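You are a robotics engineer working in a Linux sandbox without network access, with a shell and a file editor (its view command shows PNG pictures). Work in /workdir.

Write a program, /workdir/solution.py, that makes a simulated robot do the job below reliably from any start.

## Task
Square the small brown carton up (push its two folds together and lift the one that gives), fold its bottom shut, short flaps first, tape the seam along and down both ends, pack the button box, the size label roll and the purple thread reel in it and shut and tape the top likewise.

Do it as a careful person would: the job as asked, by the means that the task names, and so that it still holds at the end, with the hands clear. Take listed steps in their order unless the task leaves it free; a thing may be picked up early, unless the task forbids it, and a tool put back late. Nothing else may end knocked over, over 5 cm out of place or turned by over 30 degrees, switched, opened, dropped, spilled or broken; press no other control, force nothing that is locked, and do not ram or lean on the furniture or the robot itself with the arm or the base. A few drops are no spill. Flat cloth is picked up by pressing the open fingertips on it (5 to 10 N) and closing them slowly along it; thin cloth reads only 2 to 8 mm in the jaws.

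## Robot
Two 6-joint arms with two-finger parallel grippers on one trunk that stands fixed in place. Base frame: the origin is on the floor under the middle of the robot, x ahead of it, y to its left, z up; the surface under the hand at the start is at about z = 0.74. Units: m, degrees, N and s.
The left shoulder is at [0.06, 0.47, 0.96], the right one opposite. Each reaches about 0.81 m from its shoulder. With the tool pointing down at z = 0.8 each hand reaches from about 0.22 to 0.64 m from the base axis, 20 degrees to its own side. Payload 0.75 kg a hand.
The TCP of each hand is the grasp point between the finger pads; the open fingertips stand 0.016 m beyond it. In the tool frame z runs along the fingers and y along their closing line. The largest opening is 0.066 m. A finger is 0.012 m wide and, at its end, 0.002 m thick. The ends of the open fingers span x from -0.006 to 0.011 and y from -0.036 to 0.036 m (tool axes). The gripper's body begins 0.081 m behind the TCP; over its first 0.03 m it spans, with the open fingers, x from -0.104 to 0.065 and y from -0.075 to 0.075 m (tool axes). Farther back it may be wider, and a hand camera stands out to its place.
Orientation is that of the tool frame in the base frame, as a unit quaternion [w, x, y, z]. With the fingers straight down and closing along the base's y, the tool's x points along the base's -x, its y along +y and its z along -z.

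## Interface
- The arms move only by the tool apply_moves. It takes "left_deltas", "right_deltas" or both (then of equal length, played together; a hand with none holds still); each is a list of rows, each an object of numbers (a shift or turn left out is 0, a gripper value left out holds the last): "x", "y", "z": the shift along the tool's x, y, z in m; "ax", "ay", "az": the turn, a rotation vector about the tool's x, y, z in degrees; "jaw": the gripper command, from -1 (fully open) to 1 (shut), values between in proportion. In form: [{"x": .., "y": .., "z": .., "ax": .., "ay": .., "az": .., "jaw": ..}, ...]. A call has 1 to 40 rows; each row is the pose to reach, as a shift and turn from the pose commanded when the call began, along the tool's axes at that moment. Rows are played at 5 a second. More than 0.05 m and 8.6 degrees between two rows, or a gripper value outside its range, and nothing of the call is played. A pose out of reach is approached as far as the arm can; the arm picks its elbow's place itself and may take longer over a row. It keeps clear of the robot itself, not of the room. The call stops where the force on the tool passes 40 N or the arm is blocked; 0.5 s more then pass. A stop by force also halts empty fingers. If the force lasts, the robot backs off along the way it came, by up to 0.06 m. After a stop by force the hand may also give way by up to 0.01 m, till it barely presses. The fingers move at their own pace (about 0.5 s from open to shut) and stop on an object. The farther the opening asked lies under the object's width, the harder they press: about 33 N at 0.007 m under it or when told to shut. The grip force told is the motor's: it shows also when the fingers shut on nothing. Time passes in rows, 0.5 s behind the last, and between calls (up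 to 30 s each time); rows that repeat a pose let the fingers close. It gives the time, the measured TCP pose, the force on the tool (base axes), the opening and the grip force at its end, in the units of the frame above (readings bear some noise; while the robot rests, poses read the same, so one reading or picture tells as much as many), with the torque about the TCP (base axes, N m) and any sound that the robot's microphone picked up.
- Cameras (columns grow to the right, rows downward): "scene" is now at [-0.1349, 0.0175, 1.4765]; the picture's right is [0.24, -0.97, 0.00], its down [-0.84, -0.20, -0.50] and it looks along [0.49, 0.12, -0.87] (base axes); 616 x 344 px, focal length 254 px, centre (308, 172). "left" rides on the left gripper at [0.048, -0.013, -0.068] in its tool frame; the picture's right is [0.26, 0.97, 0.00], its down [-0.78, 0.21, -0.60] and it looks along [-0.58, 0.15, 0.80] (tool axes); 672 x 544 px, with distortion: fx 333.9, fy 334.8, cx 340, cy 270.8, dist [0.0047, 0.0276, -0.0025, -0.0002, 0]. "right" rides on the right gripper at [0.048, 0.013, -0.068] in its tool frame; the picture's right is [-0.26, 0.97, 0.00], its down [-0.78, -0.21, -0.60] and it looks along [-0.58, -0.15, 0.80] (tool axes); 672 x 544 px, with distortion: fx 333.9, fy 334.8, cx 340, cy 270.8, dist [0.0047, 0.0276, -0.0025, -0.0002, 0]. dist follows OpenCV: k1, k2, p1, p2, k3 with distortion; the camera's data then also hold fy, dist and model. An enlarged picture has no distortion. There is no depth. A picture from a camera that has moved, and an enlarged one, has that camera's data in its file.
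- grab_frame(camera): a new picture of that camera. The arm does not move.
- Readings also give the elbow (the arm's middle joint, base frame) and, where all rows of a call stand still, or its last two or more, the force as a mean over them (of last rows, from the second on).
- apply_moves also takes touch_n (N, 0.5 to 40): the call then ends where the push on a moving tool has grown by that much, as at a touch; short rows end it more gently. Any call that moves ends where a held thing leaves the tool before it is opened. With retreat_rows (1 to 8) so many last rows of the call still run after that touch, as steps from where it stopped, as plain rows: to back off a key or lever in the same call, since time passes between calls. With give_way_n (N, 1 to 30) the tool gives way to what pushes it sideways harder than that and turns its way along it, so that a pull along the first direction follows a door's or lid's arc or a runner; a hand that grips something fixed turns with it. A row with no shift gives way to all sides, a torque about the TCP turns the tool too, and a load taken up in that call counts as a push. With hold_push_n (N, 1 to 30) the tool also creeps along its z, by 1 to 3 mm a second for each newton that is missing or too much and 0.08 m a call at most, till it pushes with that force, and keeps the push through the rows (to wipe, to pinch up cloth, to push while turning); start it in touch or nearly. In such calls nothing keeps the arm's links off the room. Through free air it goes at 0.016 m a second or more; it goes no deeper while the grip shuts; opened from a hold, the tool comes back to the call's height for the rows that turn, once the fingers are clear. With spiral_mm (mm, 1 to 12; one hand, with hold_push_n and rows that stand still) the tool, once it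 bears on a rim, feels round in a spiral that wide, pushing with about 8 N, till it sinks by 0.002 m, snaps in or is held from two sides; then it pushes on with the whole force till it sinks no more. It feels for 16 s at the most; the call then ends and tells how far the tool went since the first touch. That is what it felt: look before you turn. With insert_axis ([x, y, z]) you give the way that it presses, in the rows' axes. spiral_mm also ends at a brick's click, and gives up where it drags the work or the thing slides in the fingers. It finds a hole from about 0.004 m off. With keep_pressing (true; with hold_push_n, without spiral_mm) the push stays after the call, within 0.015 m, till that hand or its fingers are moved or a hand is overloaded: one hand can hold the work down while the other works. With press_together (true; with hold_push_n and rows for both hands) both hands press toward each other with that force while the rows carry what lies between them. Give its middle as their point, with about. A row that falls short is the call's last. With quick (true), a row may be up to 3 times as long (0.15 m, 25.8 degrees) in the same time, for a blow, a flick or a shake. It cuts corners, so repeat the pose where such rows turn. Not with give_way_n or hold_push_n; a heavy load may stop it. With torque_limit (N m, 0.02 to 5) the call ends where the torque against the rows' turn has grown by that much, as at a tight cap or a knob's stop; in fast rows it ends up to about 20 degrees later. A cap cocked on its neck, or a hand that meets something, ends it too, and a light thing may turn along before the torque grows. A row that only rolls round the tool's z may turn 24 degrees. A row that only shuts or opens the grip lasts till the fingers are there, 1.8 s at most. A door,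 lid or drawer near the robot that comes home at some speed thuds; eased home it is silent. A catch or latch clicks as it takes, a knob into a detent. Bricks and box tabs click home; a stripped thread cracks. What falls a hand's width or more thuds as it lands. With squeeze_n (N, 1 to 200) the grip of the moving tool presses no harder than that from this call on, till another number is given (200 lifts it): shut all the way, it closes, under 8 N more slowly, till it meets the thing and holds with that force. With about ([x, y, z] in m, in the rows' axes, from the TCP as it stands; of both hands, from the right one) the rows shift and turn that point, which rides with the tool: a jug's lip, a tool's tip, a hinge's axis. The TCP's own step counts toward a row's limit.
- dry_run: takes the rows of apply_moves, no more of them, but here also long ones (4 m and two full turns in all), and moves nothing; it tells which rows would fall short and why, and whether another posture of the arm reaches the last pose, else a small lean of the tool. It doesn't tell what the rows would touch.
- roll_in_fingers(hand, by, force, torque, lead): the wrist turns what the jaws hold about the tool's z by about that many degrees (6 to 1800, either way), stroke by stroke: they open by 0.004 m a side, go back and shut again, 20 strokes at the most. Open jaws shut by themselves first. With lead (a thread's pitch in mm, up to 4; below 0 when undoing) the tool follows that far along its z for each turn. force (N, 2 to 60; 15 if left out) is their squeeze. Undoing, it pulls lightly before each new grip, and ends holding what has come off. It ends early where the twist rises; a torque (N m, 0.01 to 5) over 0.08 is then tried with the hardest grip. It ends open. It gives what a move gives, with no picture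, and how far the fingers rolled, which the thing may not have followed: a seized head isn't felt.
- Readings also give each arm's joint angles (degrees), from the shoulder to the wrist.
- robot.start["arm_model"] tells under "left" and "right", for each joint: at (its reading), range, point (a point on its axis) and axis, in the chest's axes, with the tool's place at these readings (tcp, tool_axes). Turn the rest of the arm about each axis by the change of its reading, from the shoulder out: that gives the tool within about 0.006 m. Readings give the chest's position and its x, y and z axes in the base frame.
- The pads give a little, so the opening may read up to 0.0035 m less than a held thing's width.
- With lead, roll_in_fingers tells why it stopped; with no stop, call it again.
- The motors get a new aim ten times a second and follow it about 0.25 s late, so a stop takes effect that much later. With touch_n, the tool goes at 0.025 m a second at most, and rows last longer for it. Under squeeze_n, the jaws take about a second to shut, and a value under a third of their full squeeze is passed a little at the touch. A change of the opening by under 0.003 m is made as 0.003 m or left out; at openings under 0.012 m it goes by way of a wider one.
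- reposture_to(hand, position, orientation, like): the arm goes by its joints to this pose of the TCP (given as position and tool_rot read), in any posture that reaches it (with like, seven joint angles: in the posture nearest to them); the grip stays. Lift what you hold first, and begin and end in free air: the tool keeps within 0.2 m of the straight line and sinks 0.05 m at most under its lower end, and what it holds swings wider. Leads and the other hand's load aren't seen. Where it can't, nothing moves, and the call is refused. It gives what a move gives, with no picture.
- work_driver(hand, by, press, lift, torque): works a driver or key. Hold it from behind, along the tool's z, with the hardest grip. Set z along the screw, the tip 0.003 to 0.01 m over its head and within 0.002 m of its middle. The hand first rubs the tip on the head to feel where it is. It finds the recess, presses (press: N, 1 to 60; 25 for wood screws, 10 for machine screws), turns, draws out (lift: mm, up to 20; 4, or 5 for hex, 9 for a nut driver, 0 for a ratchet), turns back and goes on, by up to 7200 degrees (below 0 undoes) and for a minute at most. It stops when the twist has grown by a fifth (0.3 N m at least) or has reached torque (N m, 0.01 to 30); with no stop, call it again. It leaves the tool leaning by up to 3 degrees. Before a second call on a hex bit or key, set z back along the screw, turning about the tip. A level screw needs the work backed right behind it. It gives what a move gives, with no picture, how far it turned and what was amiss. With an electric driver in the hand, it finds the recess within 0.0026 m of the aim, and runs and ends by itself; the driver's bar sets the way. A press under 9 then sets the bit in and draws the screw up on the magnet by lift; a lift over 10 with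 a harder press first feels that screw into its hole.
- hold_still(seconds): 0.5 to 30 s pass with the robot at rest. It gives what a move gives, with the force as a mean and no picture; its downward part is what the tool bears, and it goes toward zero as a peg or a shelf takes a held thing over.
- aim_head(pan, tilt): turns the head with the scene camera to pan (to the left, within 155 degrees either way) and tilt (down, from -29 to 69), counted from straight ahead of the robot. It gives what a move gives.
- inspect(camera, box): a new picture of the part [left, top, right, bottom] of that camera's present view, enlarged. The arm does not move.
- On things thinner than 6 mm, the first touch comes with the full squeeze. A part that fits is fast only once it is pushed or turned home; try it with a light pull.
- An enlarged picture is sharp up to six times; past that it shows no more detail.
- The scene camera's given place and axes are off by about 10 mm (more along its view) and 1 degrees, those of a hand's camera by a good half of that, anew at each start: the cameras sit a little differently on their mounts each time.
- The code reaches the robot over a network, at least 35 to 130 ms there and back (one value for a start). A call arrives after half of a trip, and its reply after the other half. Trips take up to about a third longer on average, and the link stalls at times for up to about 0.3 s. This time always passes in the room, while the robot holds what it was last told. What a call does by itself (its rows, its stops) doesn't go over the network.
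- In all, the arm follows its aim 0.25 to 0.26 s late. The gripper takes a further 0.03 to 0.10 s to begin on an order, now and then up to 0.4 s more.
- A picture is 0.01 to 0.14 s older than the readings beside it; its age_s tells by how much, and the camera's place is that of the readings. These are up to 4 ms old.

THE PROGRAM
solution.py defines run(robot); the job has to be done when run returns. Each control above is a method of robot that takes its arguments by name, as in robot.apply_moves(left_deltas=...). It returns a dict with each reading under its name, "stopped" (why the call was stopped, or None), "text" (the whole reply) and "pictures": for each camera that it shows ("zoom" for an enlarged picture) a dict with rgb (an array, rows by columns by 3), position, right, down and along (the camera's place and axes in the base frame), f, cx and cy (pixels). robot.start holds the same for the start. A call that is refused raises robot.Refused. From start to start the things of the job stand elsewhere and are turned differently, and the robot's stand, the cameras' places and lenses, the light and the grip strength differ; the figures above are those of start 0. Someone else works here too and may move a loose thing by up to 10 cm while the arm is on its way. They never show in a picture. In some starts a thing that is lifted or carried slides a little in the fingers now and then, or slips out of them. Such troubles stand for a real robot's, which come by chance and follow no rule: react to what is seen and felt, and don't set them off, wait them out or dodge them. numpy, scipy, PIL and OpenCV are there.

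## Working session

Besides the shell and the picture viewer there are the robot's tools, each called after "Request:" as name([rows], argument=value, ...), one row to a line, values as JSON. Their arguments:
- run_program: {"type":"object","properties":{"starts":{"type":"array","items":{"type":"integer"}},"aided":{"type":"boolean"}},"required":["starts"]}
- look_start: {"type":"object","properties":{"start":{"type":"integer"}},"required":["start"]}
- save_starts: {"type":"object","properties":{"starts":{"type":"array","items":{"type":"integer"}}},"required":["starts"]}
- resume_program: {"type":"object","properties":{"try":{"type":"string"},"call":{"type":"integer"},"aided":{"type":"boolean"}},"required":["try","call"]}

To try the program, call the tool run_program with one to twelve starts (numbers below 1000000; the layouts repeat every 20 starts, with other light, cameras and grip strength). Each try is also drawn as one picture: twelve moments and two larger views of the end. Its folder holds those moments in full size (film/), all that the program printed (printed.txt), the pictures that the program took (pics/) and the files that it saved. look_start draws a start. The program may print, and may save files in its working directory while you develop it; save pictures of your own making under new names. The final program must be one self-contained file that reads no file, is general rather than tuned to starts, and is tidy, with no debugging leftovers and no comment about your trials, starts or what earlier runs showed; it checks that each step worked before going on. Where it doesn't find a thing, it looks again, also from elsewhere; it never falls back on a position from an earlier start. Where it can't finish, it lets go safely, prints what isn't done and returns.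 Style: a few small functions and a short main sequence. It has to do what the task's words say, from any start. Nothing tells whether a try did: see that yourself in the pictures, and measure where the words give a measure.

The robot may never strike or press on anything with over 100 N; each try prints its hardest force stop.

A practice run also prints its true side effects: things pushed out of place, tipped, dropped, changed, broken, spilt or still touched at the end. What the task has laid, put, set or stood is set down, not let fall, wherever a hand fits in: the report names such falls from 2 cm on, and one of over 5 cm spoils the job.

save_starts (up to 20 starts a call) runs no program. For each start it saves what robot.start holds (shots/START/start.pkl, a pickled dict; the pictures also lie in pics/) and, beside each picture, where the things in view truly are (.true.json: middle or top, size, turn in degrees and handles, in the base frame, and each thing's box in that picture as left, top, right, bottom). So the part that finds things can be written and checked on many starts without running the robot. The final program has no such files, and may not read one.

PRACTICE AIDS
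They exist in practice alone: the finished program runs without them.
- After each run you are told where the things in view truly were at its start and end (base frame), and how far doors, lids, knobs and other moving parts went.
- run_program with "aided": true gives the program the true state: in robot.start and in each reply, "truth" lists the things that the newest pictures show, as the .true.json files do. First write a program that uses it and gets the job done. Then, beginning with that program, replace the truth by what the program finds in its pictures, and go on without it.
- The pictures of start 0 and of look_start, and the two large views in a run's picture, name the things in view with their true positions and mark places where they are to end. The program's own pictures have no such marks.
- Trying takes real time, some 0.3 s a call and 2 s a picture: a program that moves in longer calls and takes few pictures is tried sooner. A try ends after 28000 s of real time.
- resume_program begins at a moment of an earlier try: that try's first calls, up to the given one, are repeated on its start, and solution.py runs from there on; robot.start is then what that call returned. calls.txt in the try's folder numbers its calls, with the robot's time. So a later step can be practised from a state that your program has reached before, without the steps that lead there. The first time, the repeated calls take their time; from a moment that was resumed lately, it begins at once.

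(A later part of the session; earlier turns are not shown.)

```bash
cd /workdir && ls dev runs && cat mk.sh fake.py lg.sh zs.sh mont.py && cat dev/base.py dev/dbg.py
```

```text
dev:
base.py
dbg.py
e1.py
e10.py
e11.py
e12.py
e13.py
e14.py
e15.py
e16.py
e17.py
e18.py
e19.py
e2.py
e20.py
e21.py
e22.py
e23.py
e24.py
e25.py
e26.py
e27.py
e28.py
e29.py
e3.py
e30.py
e31.py
e32.py
e4.py
e5.py
e6.py
e7.py
e8.py
e9.py
kin.py

runs:
002_start1
003_start1
004_start1
005_start1
006_start2
007_start1
008_start1
009_start1
010_start1
011_start1
012_start1
013_start1
014_start1
015_start1
016_start1
017_start6
018_start6
019_start6
020_start6
021_start6
022_start6
023_start6
024_start6
025_start6
026_start6
027_start6
028_start6
029_start6
030_start6
031_start6
032_start6
033_start6
034_start6
035_start6
036_start6
037_start6
038_start6
039_start6
040_start6
041_start6
042_start6
043_start6
044_start6
045_start6
046_start6
047_start6
048_start0
048_start12
048_start17
048_start3
048_start7
049_start0
049_start12
049_start4
#!/bin/bash
cd /workdir; cat dev/base.py dev/kin.py dev/dbg.py "$@" > solution.py
if [ -n "$RES" ]; then d=$(ls -d runs/${RES%%:*}*); echo "RESUME = $(grep "^\[${RES##*:}," $d/state.txt | tail -1)" >> solution.py; fi
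"""kinematic stand-in: python3 fake.py RUN CALL | python3 fake.py shot N ; catches errors and reach trouble of solution.py"""
import sys, glob, pickle, os, runpy, numpy as np
os.makedirs('/tmp/fake', exist_ok=True); os.chdir('/tmp/fake')
S = runpy.run_path('/workdir/solution.py')
Kin, mat_of, quat_of, Rot = S['Kin'], S['mat_of'], S['quat_of'], S['Rot']
shot = pickle.load(open('/workdir/shots/%s/start.pkl' % (sys.argv[2] if sys.argv[1] == 'shot' else 6), 'rb'))
if sys.argv[1] == 'shot':
    st = shot
    import json
    st['truth'] = json.load(open(glob.glob('/workdir/shots/%s/pics/*scene*.true.json' % sys.argv[2])[0]))['things']
else:
    f = open(glob.glob('/workdir/runs/%s*/reads.pkl' % sys.argv[1])[0], 'rb'); last = None
    while True:
        try: x = pickle.load(f)
        except EOFError: break
        if x[0] <= int(sys.argv[2]) + 2: T = x[2]
        if x[0] == int(sys.argv[2]): last = x
    st = last[1]; T = dict(T); T.update({t['name'].replace('small brown carton', 'c').strip(): t for t in st.get('truth') or []}); st['truth'] = list(T.values()); st['pictures'] = shot['pictures']
class Robot:
    class Refused(Exception): pass
    start = st
    def __init__(s):
        s.s = dict(st); s.n = 0
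        R = S.get('RESUME'); s.cmd = {h: (np.array(R[i + 1][0]), np.array(R[i + 1][1])) if R else (np.array(st[h + '_position']), mat_of(st[h + '_tool_rot'])) for i, h in enumerate(('left', 'right'))}
    def put(s, h, p, R, free=False, like=None):
        K = Kin(1 if h == 'left' else -1); q0 = np.array(like or s.s[h + '_joint angles'])[[0, 1, 3, 4, 5, 6]]
        sols = [x[0] for x in K.solve(p, R)]
        s.cmd[h] = (p, R); s.s[h + '_position'], s.s[h + '_tool_rot'] = list(p), quat_of(R)
        if not sols: return 'reach'
        if not free: sols = [q0 + (q - q0 + 180) % 360 - 180 for q in sols]
        q = min(sols, key=lambda q: np.abs(q - q0).sum())
        s.s[h + '_joint angles'] = [q[0], q[1], 0, *q[2:]]
        if K.margin(q) < 0: return 'limit %s' % np.round(q)
    def reply(s): s.n += 1; return dict(s.s, text='', stopped=None, pictures={k: shot['pictures']['scene'] for k in ('scene', 'left', 'right', 'zoom')})
    def apply_moves(s, **kw):
        for h in ('left', 'right'):
            p0, R0 = s.cmd[h]; bad = []
            for i, r in enumerate(kw.get(h + '_deltas', [])):
                e = s.put(h, p0 + R0 @ [r.get(k, 0) for k in 'xyz'], R0 @ Rot.from_rotvec(np.radians([r.get('a' + k, 0) for k in 'xyz'])).as_matrix())
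                if 'jaw' in r: s.s[h + '_width'] = 0.033 * (1 - r['jaw'])
                if e: bad.append((i, e))
            if bad: print('call +%d %s rows %d:' % (s.n + 1, h, i + 1), bad[0], len(bad), np.round(s.cmd[h][0], 3))
        return s.reply()
    def reposture_to(s, hand, position, orientation, like=None):
        e = s.put(hand, np.array(position), mat_of(orientation), True, like)
        if e: print('jump', e)
        return s.reply()
    def __getattr__(s, k): return lambda **kw: s.reply()
r = Robot(); S['run'](r); print('ok', r.n, 'calls')
if len(sys.argv) > 3: print(open('log.txt').read())
#!/bin/bash
d=$(ls -d /workdir/runs/* | tail -1); echo $d; sed -E "s/ ?(batf|ftf|rtf|ltf|baw|rw)=[-0-9.]+//g; s/ z \[[^]]*\]//" $d/log.txt | uniq | cut -c1-${1:-220}; cat $d/printed.txt | tail -20
#!/bin/bash
# montage of the zoom pictures of the last run: cols scale first last [pattern]
d=$(ls -d /workdir/runs/* | tail -1); rm -f /tmp/m.png
python3 /workdir/mont.py $1 $2 $(ls $d/pics/*.png | grep -E "${5:-zoom}" | grep -v /000_ | sed -n "${3:-1},${4:-99}p")
import sys
from PIL import Image, ImageDraw
def mont(files,out,cols=2,scale=1.0):
    ims=[Image.open(f).convert('RGB') for f in files]
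    ims=[im.resize((int(im.width*scale),int(im.height*scale)),Image.LANCZOS) for im in ims]
    w=max(i.width for i in ims);h=max(i.height for i in ims)
    rows=(len(ims)+cols-1)//cols
    W=Image.new('RGB',(w*cols,h*rows))
    for i,im in enumerate(ims):
        ImageDraw.Draw(im).text((3,3),files[i].split('/')[-1],fill=(255,255,0))
        W.paste(im,((i%cols)*w,(i//cols)*h))
    W.save(out)
if __name__=='__main__':
    mont(sys.argv[3:],'/tmp/m.png',int(sys.argv[1]),float(sys.argv[2]))
import numpy as np
import cv2
from scipy.spatial.transform import Rotation as Rot, Slerp

X, Y, Z = np.eye(3)
TABLE = 0.74


def unit(v):
    v = np.asarray(v, float)
    return v / np.linalg.norm(v)


def rot(axis, deg):
    return Rot.from_rotvec(unit(axis) * np.radians(deg)).as_matrix()


def frame(z, y):
    """Tool axes with the fingers along z and the closing line as near to y as can be."""
    z = unit(z)
    y = unit(np.asarray(y, float) - z * (z @ y))
    return np.column_stack([np.cross(y, z), y, z])


def quat_of(R):
    x, y, z, w = Rot.from_matrix(R).as_quat()
    return [float(w), float(x), float(y), float(z)]


def mat_of(q):
    return Rot.from_quat([q[1], q[2], q[3], q[0]]).as_matrix()


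def turn_between(A, B):
    return np.degrees(Rot.from_matrix(A.T @ B).as_rotvec())


DOWN = frame(-Z, Y)


class Arm:
    def __init__(self, rig, name):
        self.rig, self.name = rig, name
        self.p, self.R = self.pos.copy(), self.axes.copy()
        self.jaw = -1.0

    pos = property(lambda s: np.array(s.rig.last[s.name + '_position']))
    axes = property(lambda s: mat_of(s.rig.last[s.name + '_tool_rot']))
    force = property(lambda s: np.array(s.rig.last[s.name + '_ft_force']))
    width = property(lambda s: s.rig.last[s.name + '_width'])
    joints = property(lambda s: np.array(s.rig.last[s.name + '_joint angles']))


class Rig:
    def __init__(self, robot):
        self.robot, self.last = robot, robot.start
        self.L, self.R = Arm(self, 'left'), Arm(self, 'right')
        self.n = 0

    def call(self, name, **kw):
        r = getattr(self.robot, name)(**kw)
        self.n += 1
        if 'left_position' in r:
            self.last = r
        return r

    def jump(self, arm, p, R, like=None):
        kw = {} if like is None else {'like': [float(a) for a in like]}
        r = self.call('reposture_to', hand=arm.name, position=[float(a) for a in p], orientation=quat_of(R), **kw)
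        arm.p, arm.R = np.array(p, float), R
        return r

    def play(self, paths, step=0.03, turn=7.0, **kw):
        """paths: {arm: [(p, R, jaw), ...]}, of equal lengths; None keeps a value."""
        arms = list(paths)
        cur = {a: (a.p, a.R, a.jaw) for a in arms}
        rows = {a: [] for a in arms}
        for k in range(len(paths[arms[0]])):
            nxt = {}
            for a in arms:
                w = tuple(paths[a][k]) + (None,) * (3 - len(paths[a][k]))
                nxt[a] = tuple(c if v is None else v for v, c in zip(w, cur[a]))
            n = max(1, *[int(np.ceil(max(np.linalg.norm(nxt[a][0] - cur[a][0]) / step,
                                         np.linalg.norm(turn_between(cur[a][1], nxt[a][1])) / turn) - 1e-6)) for a in arms])
            for a in arms:
                (p0, R0, j0), (p1, R1, j1) = cur[a], nxt[a]
                v = np.radians(turn_between(R0, R1))
                for t in np.arange(1, n + 1) / n:
                    rows[a].append((p0 + (np.asarray(p1) - p0) * t, R0 @ Rot.from_rotvec(v * t).as_matrix(), j1))
            cur = {a: rows[a][-1] for a in arms}
        total = len(rows[arms[0]])
        i = 0
        while i < total:
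            n = 1
            while n < 40 and i + n < total and all(np.linalg.norm(turn_between(a.R, rows[a][i + n][1])) < 170 for a in arms):
                n += 1
            args = {}
            for a in arms:
                args[a.name + '_deltas'] = [dict(zip(('x', 'y', 'z', 'ax', 'ay', 'az', 'jaw'), map(float, (*(a.R.T @ (p - a.p)), *turn_between(a.R, R), j))))
                                            for p, R, j in rows[a][i:i + n]]
            r = self.call('apply_moves', **args, **kw)
            for a in arms:
                a.p, a.R, a.jaw = rows[a][i + n - 1]
            if r['stopped'] or 'out of reach' in r['text']:
                if 'as was asked' not in r['text']: print('STOP', (r['stopped'] or 'short')[:90])
                for a in arms:
                    a.p, a.R = a.pos, a.axes
                return r
            i += n
        return r

    def move(self, arm, p=None, R=None, jaw=None, **kw):
        return self.play({arm: [(p, R, jaw)]}, **kw)

    def look(self, cam):
        return self.call('grab_frame', camera=cam)['pictures'][cam]

    def zoom(self, cam, box):
        return self.call('inspect', camera=cam, box=[float(b) for b in box])['pictures']['zoom']


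def project(pic, P):
    d = np.asarray(P, float) - pic['position']
    z = d @ pic['along']
    return np.stack([pic['cx'] + pic['f'] * (d @ pic['right']) / z, pic['cy'] + pic.get('fy', pic['f']) * (d @ pic['down']) / z], -1)

# ---- debugging helpers
_T = {}
def truth(r, fresh=False):
    t = {t['name'].replace('small brown carton', 'c').strip(): t for t in (r.get('truth') or [])}
    _T.update(t)
    return t if fresh else _T

def extra(r):
    skip = ('clock', 'left_', 'right_', 'chest', 'head', 'left joints', 'right joints')
    return ' | '.join(l for l in r['text'].split('\n') if not l.startswith(skip) and not l.startswith('stop'))

def show(g, tag='', r=None, arms='lr', q=False):
    r = r or g.last
    f = lambda v, k=1: ' '.join('%d' % round(x*k) for x in v)
    s = '#%d %s' % (g.n, tag)
    for a in (g.L, g.R):
        if a.name[0] in arms:
            s += ' |%s %s e %s F %s w%d' % (a.name[0].upper(), f(a.pos, 1000), f(a.pos - a.p, 1000), f(a.force), a.width*1000)
            er = a.R @ turn_between(a.R, a.axes)
            if np.linalg.norm(er) > 2.5: s += ' r ' + f(er)
            if q: s += ' q ' + f(a.joints[[0,1,3,4,5,6]])
    e = extra(r)
    if e: s += '\n    ' + e
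    print(s)

def carton(r, quiet=False):
    t = truth(r, True)
    c = t.get('c')
    s = ''
    if c: s = 'carton %s yaw %s tilt %s z %s;' % (c['centre'], c['yaw'], c['tilt'], c['foot_top_z'])
    s += ' '.join('%s=%s' % (''.join(w[0] if w not in ('back','bottom') else w[:2] for w in k.split()[1:]), v['now']) for k, v in sorted(t.items()) if 'now' in v and k.startswith('c ') and abs(v['now']) > 0.5)
    print('    ', s)
    return t

def snap(g, P, half=0.2, cam='scene'):
    """zoomed scene picture about point P"""
    if not hasattr(g, 'view') or g.view[0] != tuple(g.last['head pan, tilt']):
        g.view = (tuple(g.last['head pan, tilt']), g.look('scene'))
    pic = g.view[1]
    u, v = project(pic, P)
    w = pic['f'] * half / ((np.asarray(P) - pic['position']) @ pic['along'])
    r = g.call('inspect', camera='scene', box=[int(max(0,u - w)), int(max(0,v - w * .56)), int(min(616,u + w)), int(min(344,v + w * .56))])
    carton(r)
    return r
np.set_printoptions(suppress=True, linewidth=200)
import builtins
_log = open('log.txt', 'w')
def print(*a):
    builtins.print(*a, file=_log, flush=True)
def cam_at(C, along, right, side=-1):
    Rc = np.column_stack([[0.26*side, 0.97, 0.0], [-0.78, 0.21*side, -0.60], [-0.58, 0.15*side, 0.80]])
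    u,_,vt = np.linalg.svd(Rc); Rc = u@vt
    a = unit(along); r_ = unit(np.array(right) - a * (a @ right))
    R = np.column_stack([r_, np.cross(a, r_), a]) @ Rc.T
    return np.array(C) - R @ [0.048, -0.013*side, -0.068], R

def lean(d, deg, y):
    return frame(np.sin(np.radians(deg))*unit(d) - np.cos(np.radians(deg))*Z, y)
def tcp(tip, R): return np.asarray(tip) - 0.016*R[:, 2]

def lean(d, deg, y):
    return frame(np.sin(np.radians(deg))*unit(d) - np.cos(np.radians(deg))*Z, y)
def tcp(tip, R): return np.asarray(tip) - 0.016*R[:, 2]
def settle(g, a, goal, n=2, **kw):
    g.move(a, goal, **kw)
    for k in range(n): g.move(a, a.p + goal - a.pos)
def cpose(g):
    t = truth(g.last)['c']; c = np.array(t['centre']); u = rot(Z, t['yaw']) @ X
    c[2] = 0.74
    return c, u, np.cross(Z, u)
def go(g, arm, p, R, branch=None):
    K = Kin(1 if arm.name == 'left' else -1)
    sols = [s[0] for s in K.solve(p, R)]
    if not sols: print('NO IK', p); return g.jump(arm, p, R)
    q = max(sols, key=K.margin) if branch is None else sols[0 if branch > 0 else 1]
    return g.jump(arm, p, R, like=[q[0], q[1], 0, q[2], q[3], q[4], q[5]])
def gunlog(g):
    t = truth(g.last, True)
    for k, v in t.items():
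        if 'tape' in k: print('     ', k, v.get('centre'), v.get('yaw'), v.get('tilt'), v.get('foot_top_z'), v.get('handles'))
def jgo(g, arm, p, R, branch=None):
    K = Kin(1 if arm.name == 'left' else -1)
    sols = [s[0] for s in K.solve(p, R)]
    q = max(sols, key=K.margin) if branch is None else sols[0 if branch > 0 else 1]
    q0 = arm.joints[[0, 1, 3, 4, 5, 6]]
    n = int(np.abs(q - q0).max() / 5) + 1
    return g.play({arm: [K.pose(q0 + (q - q0) * t) for t in np.arange(1, n + 1) / n]})
def kin(arm): return Kin(1 if arm.name == 'left' else -1)
def branch(arm, poses):
    K = kin(arm); best = []
    for b in (0, 1):
        qs = [K.solve(p, R) for p, R, *_ in poses]
        if not all(qs): print('NO IK', [i for i, q in enumerate(qs) if not q]); qs = [q for q in qs if q]
        qs = np.array([q[b][0] for q in qs]); un = np.degrees(np.unwrap(np.radians(qs), axis=0))
        best.append(min(K.margin(q) for q in un))
    print('branches', np.round(best))
    return 1 if best[0] >= best[1] else -1
def cd(a): return np.cos(np.radians(a))
def sd(a): return np.sin(np.radians(a))
import json
_st = open('state.txt', 'w')
_call = Rig.call
def _logged(self, name, **kw):
    _st.write(json.dumps([self.n] + [[a.p.tolist(), a.R.tolist(), a.jaw] for a in (self.L, self.R)]) + '\n'); _st.flush()
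    return _call(self, name, **kw)
Rig.call = _logged
def resumed(robot):
    g = Rig(robot); g.n = RESUME[0]
    for a, s in zip((g.L, g.R), RESUME[1:]): a.p, a.R, a.jaw = np.array(s[0]), np.array(s[1]), s[2]
    return g
def flush(g): g.call('hold_still', seconds=0.5)
def tube(g):
    """centre, u, v of the standing tube from the truth"""
    t = truth(g.last); c = np.array(t['c']['centre']); b = np.array(t['c back wall']['centre'])
    u = rot(Z, t['c']['yaw']) @ X
    m = (c + b) / 2; v = np.cross(Z, u)
    return m, u, v * np.sign(v @ (b - c))
def place(g, goal, yaw, names='RBFL', zg=0.945):
    m, u, v = tube(g); ug = rot(Z, yaw) @ X; goal = np.array([*goal, m[2]])
    ang = np.degrees(np.arctan2(np.cross(u, ug)[2], u @ ug)); t = truth(g.last)
    best = None
    for name, wall in (('R', 'right'), ('B', 'back'), ('F', ''), ('L', 'left')):
        if name not in names: continue
        off = np.array(t[('c %s wall' % wall) if wall else 'c']['centre']) - m; off[2] = 0
        nrm = u if name in 'RL' else v
        for s in (1, -1):
            for ln in (-30, 0, 30):
                R0 = rot(nrm, ln) @ frame(-Z, s*nrm)
                path = [(m + (goal - m)*k + rot(Z, ang*k) @ off + (zg - m[2])*Z, rot(Z, ang*k) @ R0) for k in np.linspace(0, 1, 9)]
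                qs = [kin(g.R).solve(p + 0.03*Z, R) for p, R in path]
                if all(qs):
                    q = np.degrees(np.unwrap(np.radians([x[0][0] for x in qs]), axis=0))
                    sc = min(kin(g.R).margin(x) for x in q) - abs(ln)*0.3
                    if best is None or sc > best[0]: best = (sc, name, s, ln, path)
    print('place', best[:4], ang); path = best[4]
    p, R = path[0]
    jgo(g, g.R, p + 0.06*Z, R, 1); g.move(g.R, jaw=-1); settle(g, g.R, p, 1, step=0.01)
    g.play({g.R: [(None, None, j) for j in np.linspace(-0.8, 1, 8)]})
    off = g.R.p - p + 0.004*Z
    g.play({g.R: [(p + off, R) for p, R in path]}, turn=5)
    g.move(g.R, g.R.p - 0.004*Z); g.play({g.R: [(None, None, j) for j in np.linspace(0.7, -0.5, 6)]}); g.move(g.R, g.R.p + 0.08*Z)
    if 'cmd' in vars(g.robot):
        for x in g.robot.s['truth']:
            if 'carton' in x['name'] and 'centre' in x and 'leaf' not in x['name']:
                x['centre'] = list(goal + rot(Z, ang) @ (x['centre'] - m)); x['yaw'] = x.get('yaw', 0) + ang
import pickle
_rd = open('reads.pkl', 'wb')
def _logged2(self, name, **kw):
    pickle.dump((self.n, {k: v for k, v in self.last.items() if k not in ('pictures', 'arm_model')}, dict(_T)), _rd); _rd.flush()
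    return _logged(self, name, **kw)
Rig.call = _logged2
def short_flap(g, wall, top=0.044, shift=0.015):
    a = g.R; t = truth(g.last); m, u, v = tube(g)
    H = np.array(t['c %s wall' % wall]['centre']); H[2] = m[2] + top
    n = rot(Z, (t['c left wall']['now'] - 90) * np.sign(np.cross(u, v)[2])) @ u; n *= np.sign(n @ (m - H))
    k = np.cross(n, Z); k *= np.sign(k @ (H - kin(a).shoulder)); H = H + shift*k
    s = np.sign(np.cross(Z, k) @ n)
    d = lambda th: cd(th)*Z + sd(th)*n
    e = lambda th: sd(th)*Z - cd(th)*n
    def at(th, ph, w, load, r=0.043):
        T = H + r*d(th) + 0.0015*e(th) - load*Z
        return T + 0.016*d(ph) - w/2*e(ph), frame(-d(ph), -s*e(ph)), 1 if w < 0.004 else 1 - w/0.033
    p, R, _ = at(0, 0, 0.003, 0)
    jgo(g, a, p + 0.05*Z, R, 1); g.move(a, jaw=-0.3); settle(g, a, p, 1, step=0.01)
    g.play({a: [(None, None, j) for j in np.linspace(-0.2, 1, 6)]}); show(g, 'pinch', arms='r', q=True); carton(g.last)
    off = a.pos - p
    def go(seq, tag):
        g.play({a: [(at(*x)[0] + off, *at(*x)[1:]) for x in seq]}, step=0.01); show(g, tag, arms='r'); carton(g.last)
    go(np.linspace((0, 0, 0.003, 0.006), (58, 58, 0.003, 0.013), 10), 'bend')
    go(np.linspace((62, 58, 0.008, 0.013), (75, 52, 0.04, 0.011), 5), 'open'); snap(g, m + 0.04*Z, 0.25)
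    go(np.linspace((75, 52, 0.04, 0.011), (115, 0, 0.04, 0.008), 9), 'upright'); snap(g, m + 0.04*Z, 0.25)
    g.move(a, a.p + 0.07*Z, step=0.015); carton(g.last)
    C = H + off + 0.012*n + 0.016*Z
    g.move(a, C + 0.05*Z, jaw=-1); settle(g, a, C - 0.034*Z, 1, step=0.008); show(g, 'straddle', arms='r'); carton(g.last)
    g.play({a: [(None, None, 1 - w/0.033) for w in np.linspace(0.06, 0.032, 6)] + [(None,)]*5}); show(g, 'crease', arms='r'); snap(g, m + 0.04*Z, 0.25)
    g.play({a: [(None, None, 1 - w/0.033) for w in np.linspace(0.04, 0.066, 4)]})
    g.move(a, a.p + 0.13*Z, step=0.015); snap(g, m + 0.04*Z, 0.25)
def gunpose(P, s, phi, T=(np.array([0.048 - 0.2345, 0.031, -0.006]), lean(X, 45, Y))):
    a = cd(phi)*s - sd(phi)*Z; w = np.cross(s, Z); Gm = np.column_stack([a, np.cross(w, a), w])
    return P + Gm @ T[0], Gm @ T[1]
def roller(g, m, u, top):
    a = g.R; Gm = a.axes @ lean(X, 45, Y).T; P = a.pos - Gm @ [0.048 - 0.2345, 0.031, -0.006]
    loc = lambda P: np.round([(P - m) @ u * 1000, (P - m) @ np.cross(Z, u) * 1000, (P[2] - top)*1000]).astype(int)
    s = 'roller read %s' % loc(P); t = truth(g.last, True).get('red tape gun')
    if t and t.get('handles'):
        h = np.array(t['handles'][0]); e = unit(np.array(t['centre']) - h); w = unit(Gm[:, 2] - e*(e @ Gm[:, 2])); f = np.cross(w, e)
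        A = cd(10.9)*e - sd(10.9)*f; s += ' true %s pitch %.0f' % (loc(h + 0.2345*A - 0.031*np.cross(w, A)), np.degrees(np.arctan2(-A[2], A @ u)))
    print('    ', s, [k for k in truth(g.last, True) if 'tape' in k and 'gun' not in k])
TF = (np.array([0.048 - 0.2345, 0.031, -0.006]), lean(X, 40, -Y))
def roller2(g, m, u, top, T=TF):
    a = g.R; Gm = a.axes @ T[1].T; P = a.pos - Gm @ T[0]
    loc = lambda P: np.round([(P - m) @ u * 1000, (P - m) @ np.cross(Z, u) * 1000, (P[2] - top)*1000]).astype(int)
    s = 'roller read %s' % loc(P); t = truth(g.last, True).get('red tape gun'); Q = P
    if t and t.get('handles'):
        h = np.array(t['handles'][0]); e = unit(np.array(t['centre']) - h); w = unit(Gm[:, 2] - e*(e @ Gm[:, 2])); f = np.cross(w, e)
        A = cd(10.9)*e - sd(10.9)*f; Q = h + 0.2345*A - 0.031*np.cross(w, A); s += ' true %s pitch %.0f' % (loc(Q), np.degrees(np.arctan2(-A[2], A @ u)))
    print('    ', s, [k for k in truth(g.last, True) if 'tape' in k and 'gun' not in k])
    return Q
def tube(g):
    t = truth(g.last); c = np.array(t['c']['centre']); b = np.array(t['c back wall']['centre']); th = t['c left wall']['now']
    u = rot(Z, t['c']['yaw']) @ X; v = np.cross(Z, u); v = v * np.sign(v @ (b - c))
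    return c + 0.0663*(cd(th)*u + sd(th)*v), u, v
```

```bash
cd /workdir && for f in e13 e14 e17 e22 e23 e24; do echo "#### $f"; cat dev/$f.py; done
```

```text
#### e13

def run(robot):
    g = Rig(robot)
    g.call('aim_head', pan=-20, tilt=50)
    c = np.array([0.477, -0.115, 0.74]); u = rot(Z, -90) @ X; v = np.cross(Z, u)
    RL = rot(v, -20) @ lean(v, 38, v)
    def hand(tip, e, gap=0.066):
        R = rot(v, -e) @ frame(-cd(30)*u + sd(30)*v, Z)
        return tcp(tip, R) + gap/2*R[:, 1], R
    tl = tcp(c + 0.010*u - 0.114*v, RL); tr, RR = hand(c + 0.240*u - 0.01*v, 60)
    b = branch(g.R, [(tr, RR), hand(c + 0.2*u + 0.1*Z, 30), hand(c + 0.2*u + 0.2*Z, 0)])
    jgo(g, g.R, tr + 0.1*Z, RR, b); g.jump(g.L, tl + 0.1*Z, RL)
    g.play({g.L: [(tl + 0.03*Z - 0.020*v, RL, 1)], g.R: [(tr + 0.025*Z, RR, -1)]})
    for a in (g.L, g.R):
        r = g.move(a, a.p - 0.04*Z, step=0.003, touch_n=12)
    show(g, 'touch', q=True); print(tr)
    z0 = g.L.pos[2]
    goal = np.array([*(tl - 0.012*v)[:2], z0 + 0.010])
    settle(g, g.L, goal)
    g.move(g.L, g.L.p + 0.020*v - 0.006*Z, step=0.003)
    g.move(g.L, g.L.p + 0.004*v - 0.016*Z, step=0.003); show(g, 'pinned', arms='l')
    snap(g, c, 0.25)
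    g.move(g.R, g.R.p - 0.030*u + 0.001*Z, step=0.004); show(g, 'in'); t = carton(g.last)
    c, u, v = cpose(g)
    hinge = c + 0.095*u - 0.02*v
    def at(a):
        return hand(hinge + np.interp(a, [0, 60], [0.112, 0.092])*(cd(a)*u + sd(a)*Z), np.interp(a, [5, 30], [60, 30]))
    for a0, a1 in ((0, 25), (25, 60)):
        g.play({g.R: [at(a) for a in np.linspace(a0, a1, 2 + abs(a1 - a0)//3)]}); show(g, 'arc %d' % a1, arms='r'); snap(g, c + 0.06*u + 0.05*Z, 0.25)
    g.play({g.R: [hand(hinge + 0.1*(cd(a)*u + sd(a)*Z), 30) for a in np.linspace(60, 16, 14)]}); show(g, 'down', arms='r'); snap(g, c + 0.06*u + 0.05*Z, 0.25)
    g.move(g.L, g.L.pos + 0.010*Z - 0.01*v, step=0.005); g.move(g.L, g.L.p + 0.1*Z - 0.03*v); g.move(g.L, g.L.p + 0.15*Z - 0.2*u, jaw=-1); carton(g.last)
    c, u, v = cpose(g); fold = c - 0.095*u
    g.play({g.R: [hand(fold + 0.288*(cd(a)*u + sd(a)*Z), 28) for a in np.linspace(6, 26, 10)]}); show(g, 'plank', arms='r'); snap(g, c + 0.06*u + 0.05*Z, 0.25)
    tip = fold + 0.288*(cd(26)*u + sd(26)*Z)
    g.play({g.R: [(*hand(tip, 28, w), 1 - w/0.033) for w in np.linspace(0.06, 0.0, 8)]}); show(g, 'pinch', arms='r'); snap(g, c + 0.06*u + 0.05*Z, 0.25)
    p, R = hand(c + 0.2*u + 0.2*Z, 0, 0)
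    g.move(g.R, p, R, step=0.015, turn=4); show(g, 'level', arms='r', q=True); snap(g, c + 0.06*u + 0.15*Z, 0.3)
    R = rot(u, -90) @ R
    g.move(g.R, p, R, turn=6); show(g, 'rolled', arms='r', q=True); snap(g, c + 0.06*u + 0.15*Z, 0.3)
    flush(g)
    t = truth(g.last); c = np.array(t['c']['centre']); u = rot(Z, t['c']['yaw']) @ X; v = np.cross(Z, u)
    p = g.R.p + (0.854 + 0.003 - c[2])*Z + 0.03*u
    g.move(g.R, p, step=0.01); show(g, 'stood', arms='r', q=True); snap(g, c, 0.3)
    c = np.array(t['c']['centre']); fold = c - 0.095*u + 0.003*v; fold[2] = 0.854
    RL = lean(u, 60, -v); tl = tcp(fold + 0.015*u, RL)
    b = branch(g.L, [(tl, RL), (tl + 0.08*u, RL)])
    jgo(g, g.L, tl - 0.04*u + 0.05*Z, RL, b); settle(g, g.L, tl - 0.04*u); g.look('left'); settle(g, g.L, tl, 1, step=0.01); show(g, 'around', q=True)
    g.play({g.L: [(None, None, 0.55)], g.R: [(None, None, 0.55)]}); show(g, 'notch'); snap(g, c + 0.06*u, 0.3); g.look('left'); flush(g)
    for k in range(6):
        g.play({g.L: [(g.L.p + 0.012*u,)], g.R: [(g.R.p - 0.012*u,)]}, step=0.003); show(g, 'push'); snap(g, c + 0.06*u, 0.3)
    flush(g)
#### e14

def run(robot):
    g = resumed(robot)
    snap(g, [0.47, -0.15, 0.85], 0.3)
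    t = truth(g.last); c = np.array(t['c']['centre']); u = rot(Z, t['c']['yaw']) @ X; v = np.cross(Z, u)
    g.move(g.R, g.R.p - 0.008*Z, step=0.003); show(g, 'down', arms='r'); carton(g.last)
    g.play({g.R: [(None, None, j) for j in np.linspace(0.7, -1, 10)]}); carton(g.last)
    g.move(g.R, g.R.p + 0.05*u + 0.01*Z, step=0.01); show(g, 'free', arms='r'); snap(g, c + 0.06*u, 0.3)
    c = np.array(t['c']['centre']); u = rot(Z, t['c']['yaw']) @ X; v = np.cross(Z, u); th = t['c left wall']['now']
    A = c - 0.097*u + 0.002*v; B = c + 0.095*u + 0.131*(cd(th)*u + sd(th)*v); A[2] = B[2] = 0.854
    d = unit(B - A); n = np.cross(Z, d)
    def pusher(P, s):
        h = cd(45)*s*d + sd(45)*n
        R = frame(cd(25)*h - sd(25)*Z, np.cross(Z, h))
        out = unit(R[:, 1] * (R[:, 1] @ (s*d)))
        return P + 0.009*R[:, 2] - 0.012*out, R
    (pl, RL), (pr, RR) = pusher(A, 1), pusher(B, -1)
    print(RL[:, 0], RR[:, 0])
    bl = branch(g.L, [(pl, RL), (pl + 0.04*d, RL)]); br = branch(g.R, [(pr, RR), (pr - 0.14*d, RR)])
    g.move(g.R, g.R.p + 0.06*Z, jaw=1)
    jgo(g, g.R, pr + 0.03*d + 0.06*Z, RR, br); jgo(g, g.L, pl - 0.03*d + 0.06*Z, RL, bl)
    g.play({g.L: [(pl - 0.02*d, None, 1)], g.R: [(pr + 0.02*d, None, 1)]}); show(g, 'beside', q=True); snap(g, c + 0.06*u, 0.3)
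    for k in range(9):
        g.play({g.L: [(g.L.p + (0.02 if k < 2 else 0.004)*d,)], g.R: [(g.R.p - 0.02*d,)]}, step=0.003); show(g, 'push'); snap(g, c + 0.06*u, 0.3)
    flush(g)
#### e17

def run(robot):
    g = resumed(robot)
    P = [0.45, -0.15, 0.85]
    snap(g, P, 0.3)
    d = unit(g.R.pos - g.L.pos)
    for k in range(3):
        g.call('hold_still', seconds=10); show(g, 'hold'); carton(g.last)
    pl, pr = g.L.p, g.R.p
    def release():
        g.play({g.L: [(pl - 0.035*d,)], g.R: [(pr + 0.085*d,)]}, step=0.005); show(g, 'release'); carton(g.last)
        for k in range(3):
            g.call('hold_still', seconds=8); carton(g.last)
        snap(g, P, 0.3)
    release()
    for e in (0.012, 0.03):
        g.play({g.L: [(pl,)], g.R: [(pr - e*d,)]}, step=0.005); show(g, 'push'); snap(g, P, 0.3)
        g.call('hold_still', seconds=10); carton(g.last)
        release()
    flush(g)
#### e22

def run(robot):
    g = resumed(robot)
    P = [0.41, -0.18, 0.9]; snap(g, P, 0.3)
    m, u, v = tube(g)
    N = {g.L: -v, g.R: v}
    hl = rot(Z, -92) @ X
    RR = {g.L: frame(cd(24)*hl - sd(24)*Z, np.cross(hl, Z)), g.R: frame(cd(50)*v - sd(50)*Z, -np.cross(v, Z))}
    for a in RR:
        if RR[a][2, 0] > 0: RR[a] = RR[a] @ rot(Z, 180)
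    def at(a, th, r=0.05, load=0):
        n = N[a]; h = m - 0.066*n + 0.048*Z
        return tcp(h + r*(cd(th)*Z + sd(th)*n) + 0.005*(sd(th)*Z - cd(th)*n) - load*Z, RR[a]), RR[a], 1
    g.move(g.R, g.R.p + [-0.05, -0.15, 0.02])
    for a in (g.R, g.L):
        p, R, _ = at(a, -25); b = branch(a, [at(a, th) for th in (-25, 0, 90)])
        g.move(a, jaw=1); jgo(g, a, p + 0.06*Z - 0.02*N[a], R, b); settle(g, a, p, 1)
    off = {a: a.p - at(a, -25)[0] for a in N}
    show(g, 'ready', q=True); snap(g, m + 0.05*Z, 0.25)
    def arc(t0, t1):
        g.play({a: [(at(a, th)[0] + off[a], at(a, th)[1]) for th in np.linspace(t0, t1, 2 + abs(t1 - t0)//6)] for a in N})
        show(g, 'arc %d' % t1); snap(g, m + 0.05*Z, 0.25)
    for t0, t1 in ((-25, 15), (15, 35), (35, 60), (60, 85), (85, 105)):
        arc(t0, t1)
    g.call('hold_still', seconds=20); carton(g.last)
    g.play({a: [(a.p + 0.08*Z,)] for a in N}, step=0.01); snap(g, m + 0.05*Z, 0.25)
    flush(g)
#### e23

def run(robot):
    g = resumed(robot)
    P = [0.41, -0.18, 0.9]; snap(g, P, 0.3); a = g.R
    for wall, w1, hold in (('left', 0.032, 0.5), ('left', 0.032, 30), ('left', 0.02, 0.5), ('right', 0.032, 30), ('right', 0.02, 0.5)):
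        t = truth(g.last); m, u, v = tube(g)
        H = np.array(t['c %s wall' % wall]['centre']); H[2] = m[2] + 0.044
        n = u * np.sign(u @ (m - H)); k = np.cross(n, Z); k *= np.sign(k @ (H - kin(a).shoulder)); H = H + 0.015*k
        R = frame(-Z, np.sign(np.cross(Z, k) @ n)*n); C = H + 0.012*n + 0.016*Z
        g.move(a, C + 0.09*Z, R, -1); settle(g, a, C + 0.04*Z, 1); settle(g, a, C - 0.034*Z, 1, step=0.008)
        g.play({a: [(None, None, 1 - w/0.033) for w in np.linspace(0.06, w1, 6)]}); g.call('hold_still', seconds=hold); show(g, 'crease %s %s' % (wall, hold), arms='r'); carton(g.last)
        g.play({a: [(None, None, 1 - w/0.033) for w in np.linspace(w1 + 0.004, 0.05, 6)]}); carton(g.last)
        g.move(a, a.p + 0.07*Z, step=0.004); g.move(a, a.p + 0.06*Z); g.call('hold_still', seconds=3); snap(g, P, 0.3)
    flush(g)
#### e24

def run(robot):
    g = resumed(robot)
    P = [0.40, -0.17, 0.9]; snap(g, P, 0.3)
    m, u, v = tube(g); top = m[2] + 0.05
    g.move(g.R, g.R.p + [0, -0.12, 0.03])
    RL = g.L.R; tl = tcp(m - 0.04*u - 0.035*v + 0.053*Z, RL)
    g.move(g.L, g.L.p + 0.02*Z); settle(g, g.L, tl + 0.06*Z, 1)
    for k in range(2):
        g.move(g.L, g.L.p - 0.04*Z, step=0.004); show(g, 'bars', arms='l'); snap(g, P, 0.25)
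    G = rot(Z, 10); H = np.array([0.526, -0.456, 0.769]) + G @ [-0.0935, -0.018, 0]
    R0 = lean(G[:, 0], 45, G[:, 1]); p0 = H + G @ [0.048, 0, -0.006]
    g.move(g.R, jaw=-1); jgo(g, g.R, p0 + 0.14*Z, R0); g.move(g.R, p0 + 0.04*Z); settle(g, g.R, p0, step=0.01); show(g, 'at', q=True, arms='r')
    g.move(g.R, jaw=1); g.move(g.R, g.R.p + 0.25*Z, step=0.015)
    m, u, v = tube(g); c = m + 0.05*Z
    b = 1
    jgo(g, g.R, *gunpose(c + 0.135*u + 0.08*Z, u, 80), b); show(g, 'turned', q=True, arms='r'); snap(g, c + 0.05*u + 0.05*Z, 0.3); roller(g, m, u, top)
    g.move(g.R, *gunpose(c + 0.135*u - 0.045*Z, u, 92), step=0.01); show(g, 'beside', q=True, arms='r'); snap(g, c + 0.05*u + 0.05*Z, 0.3); roller(g, m, u, top)
    flush(g)
```

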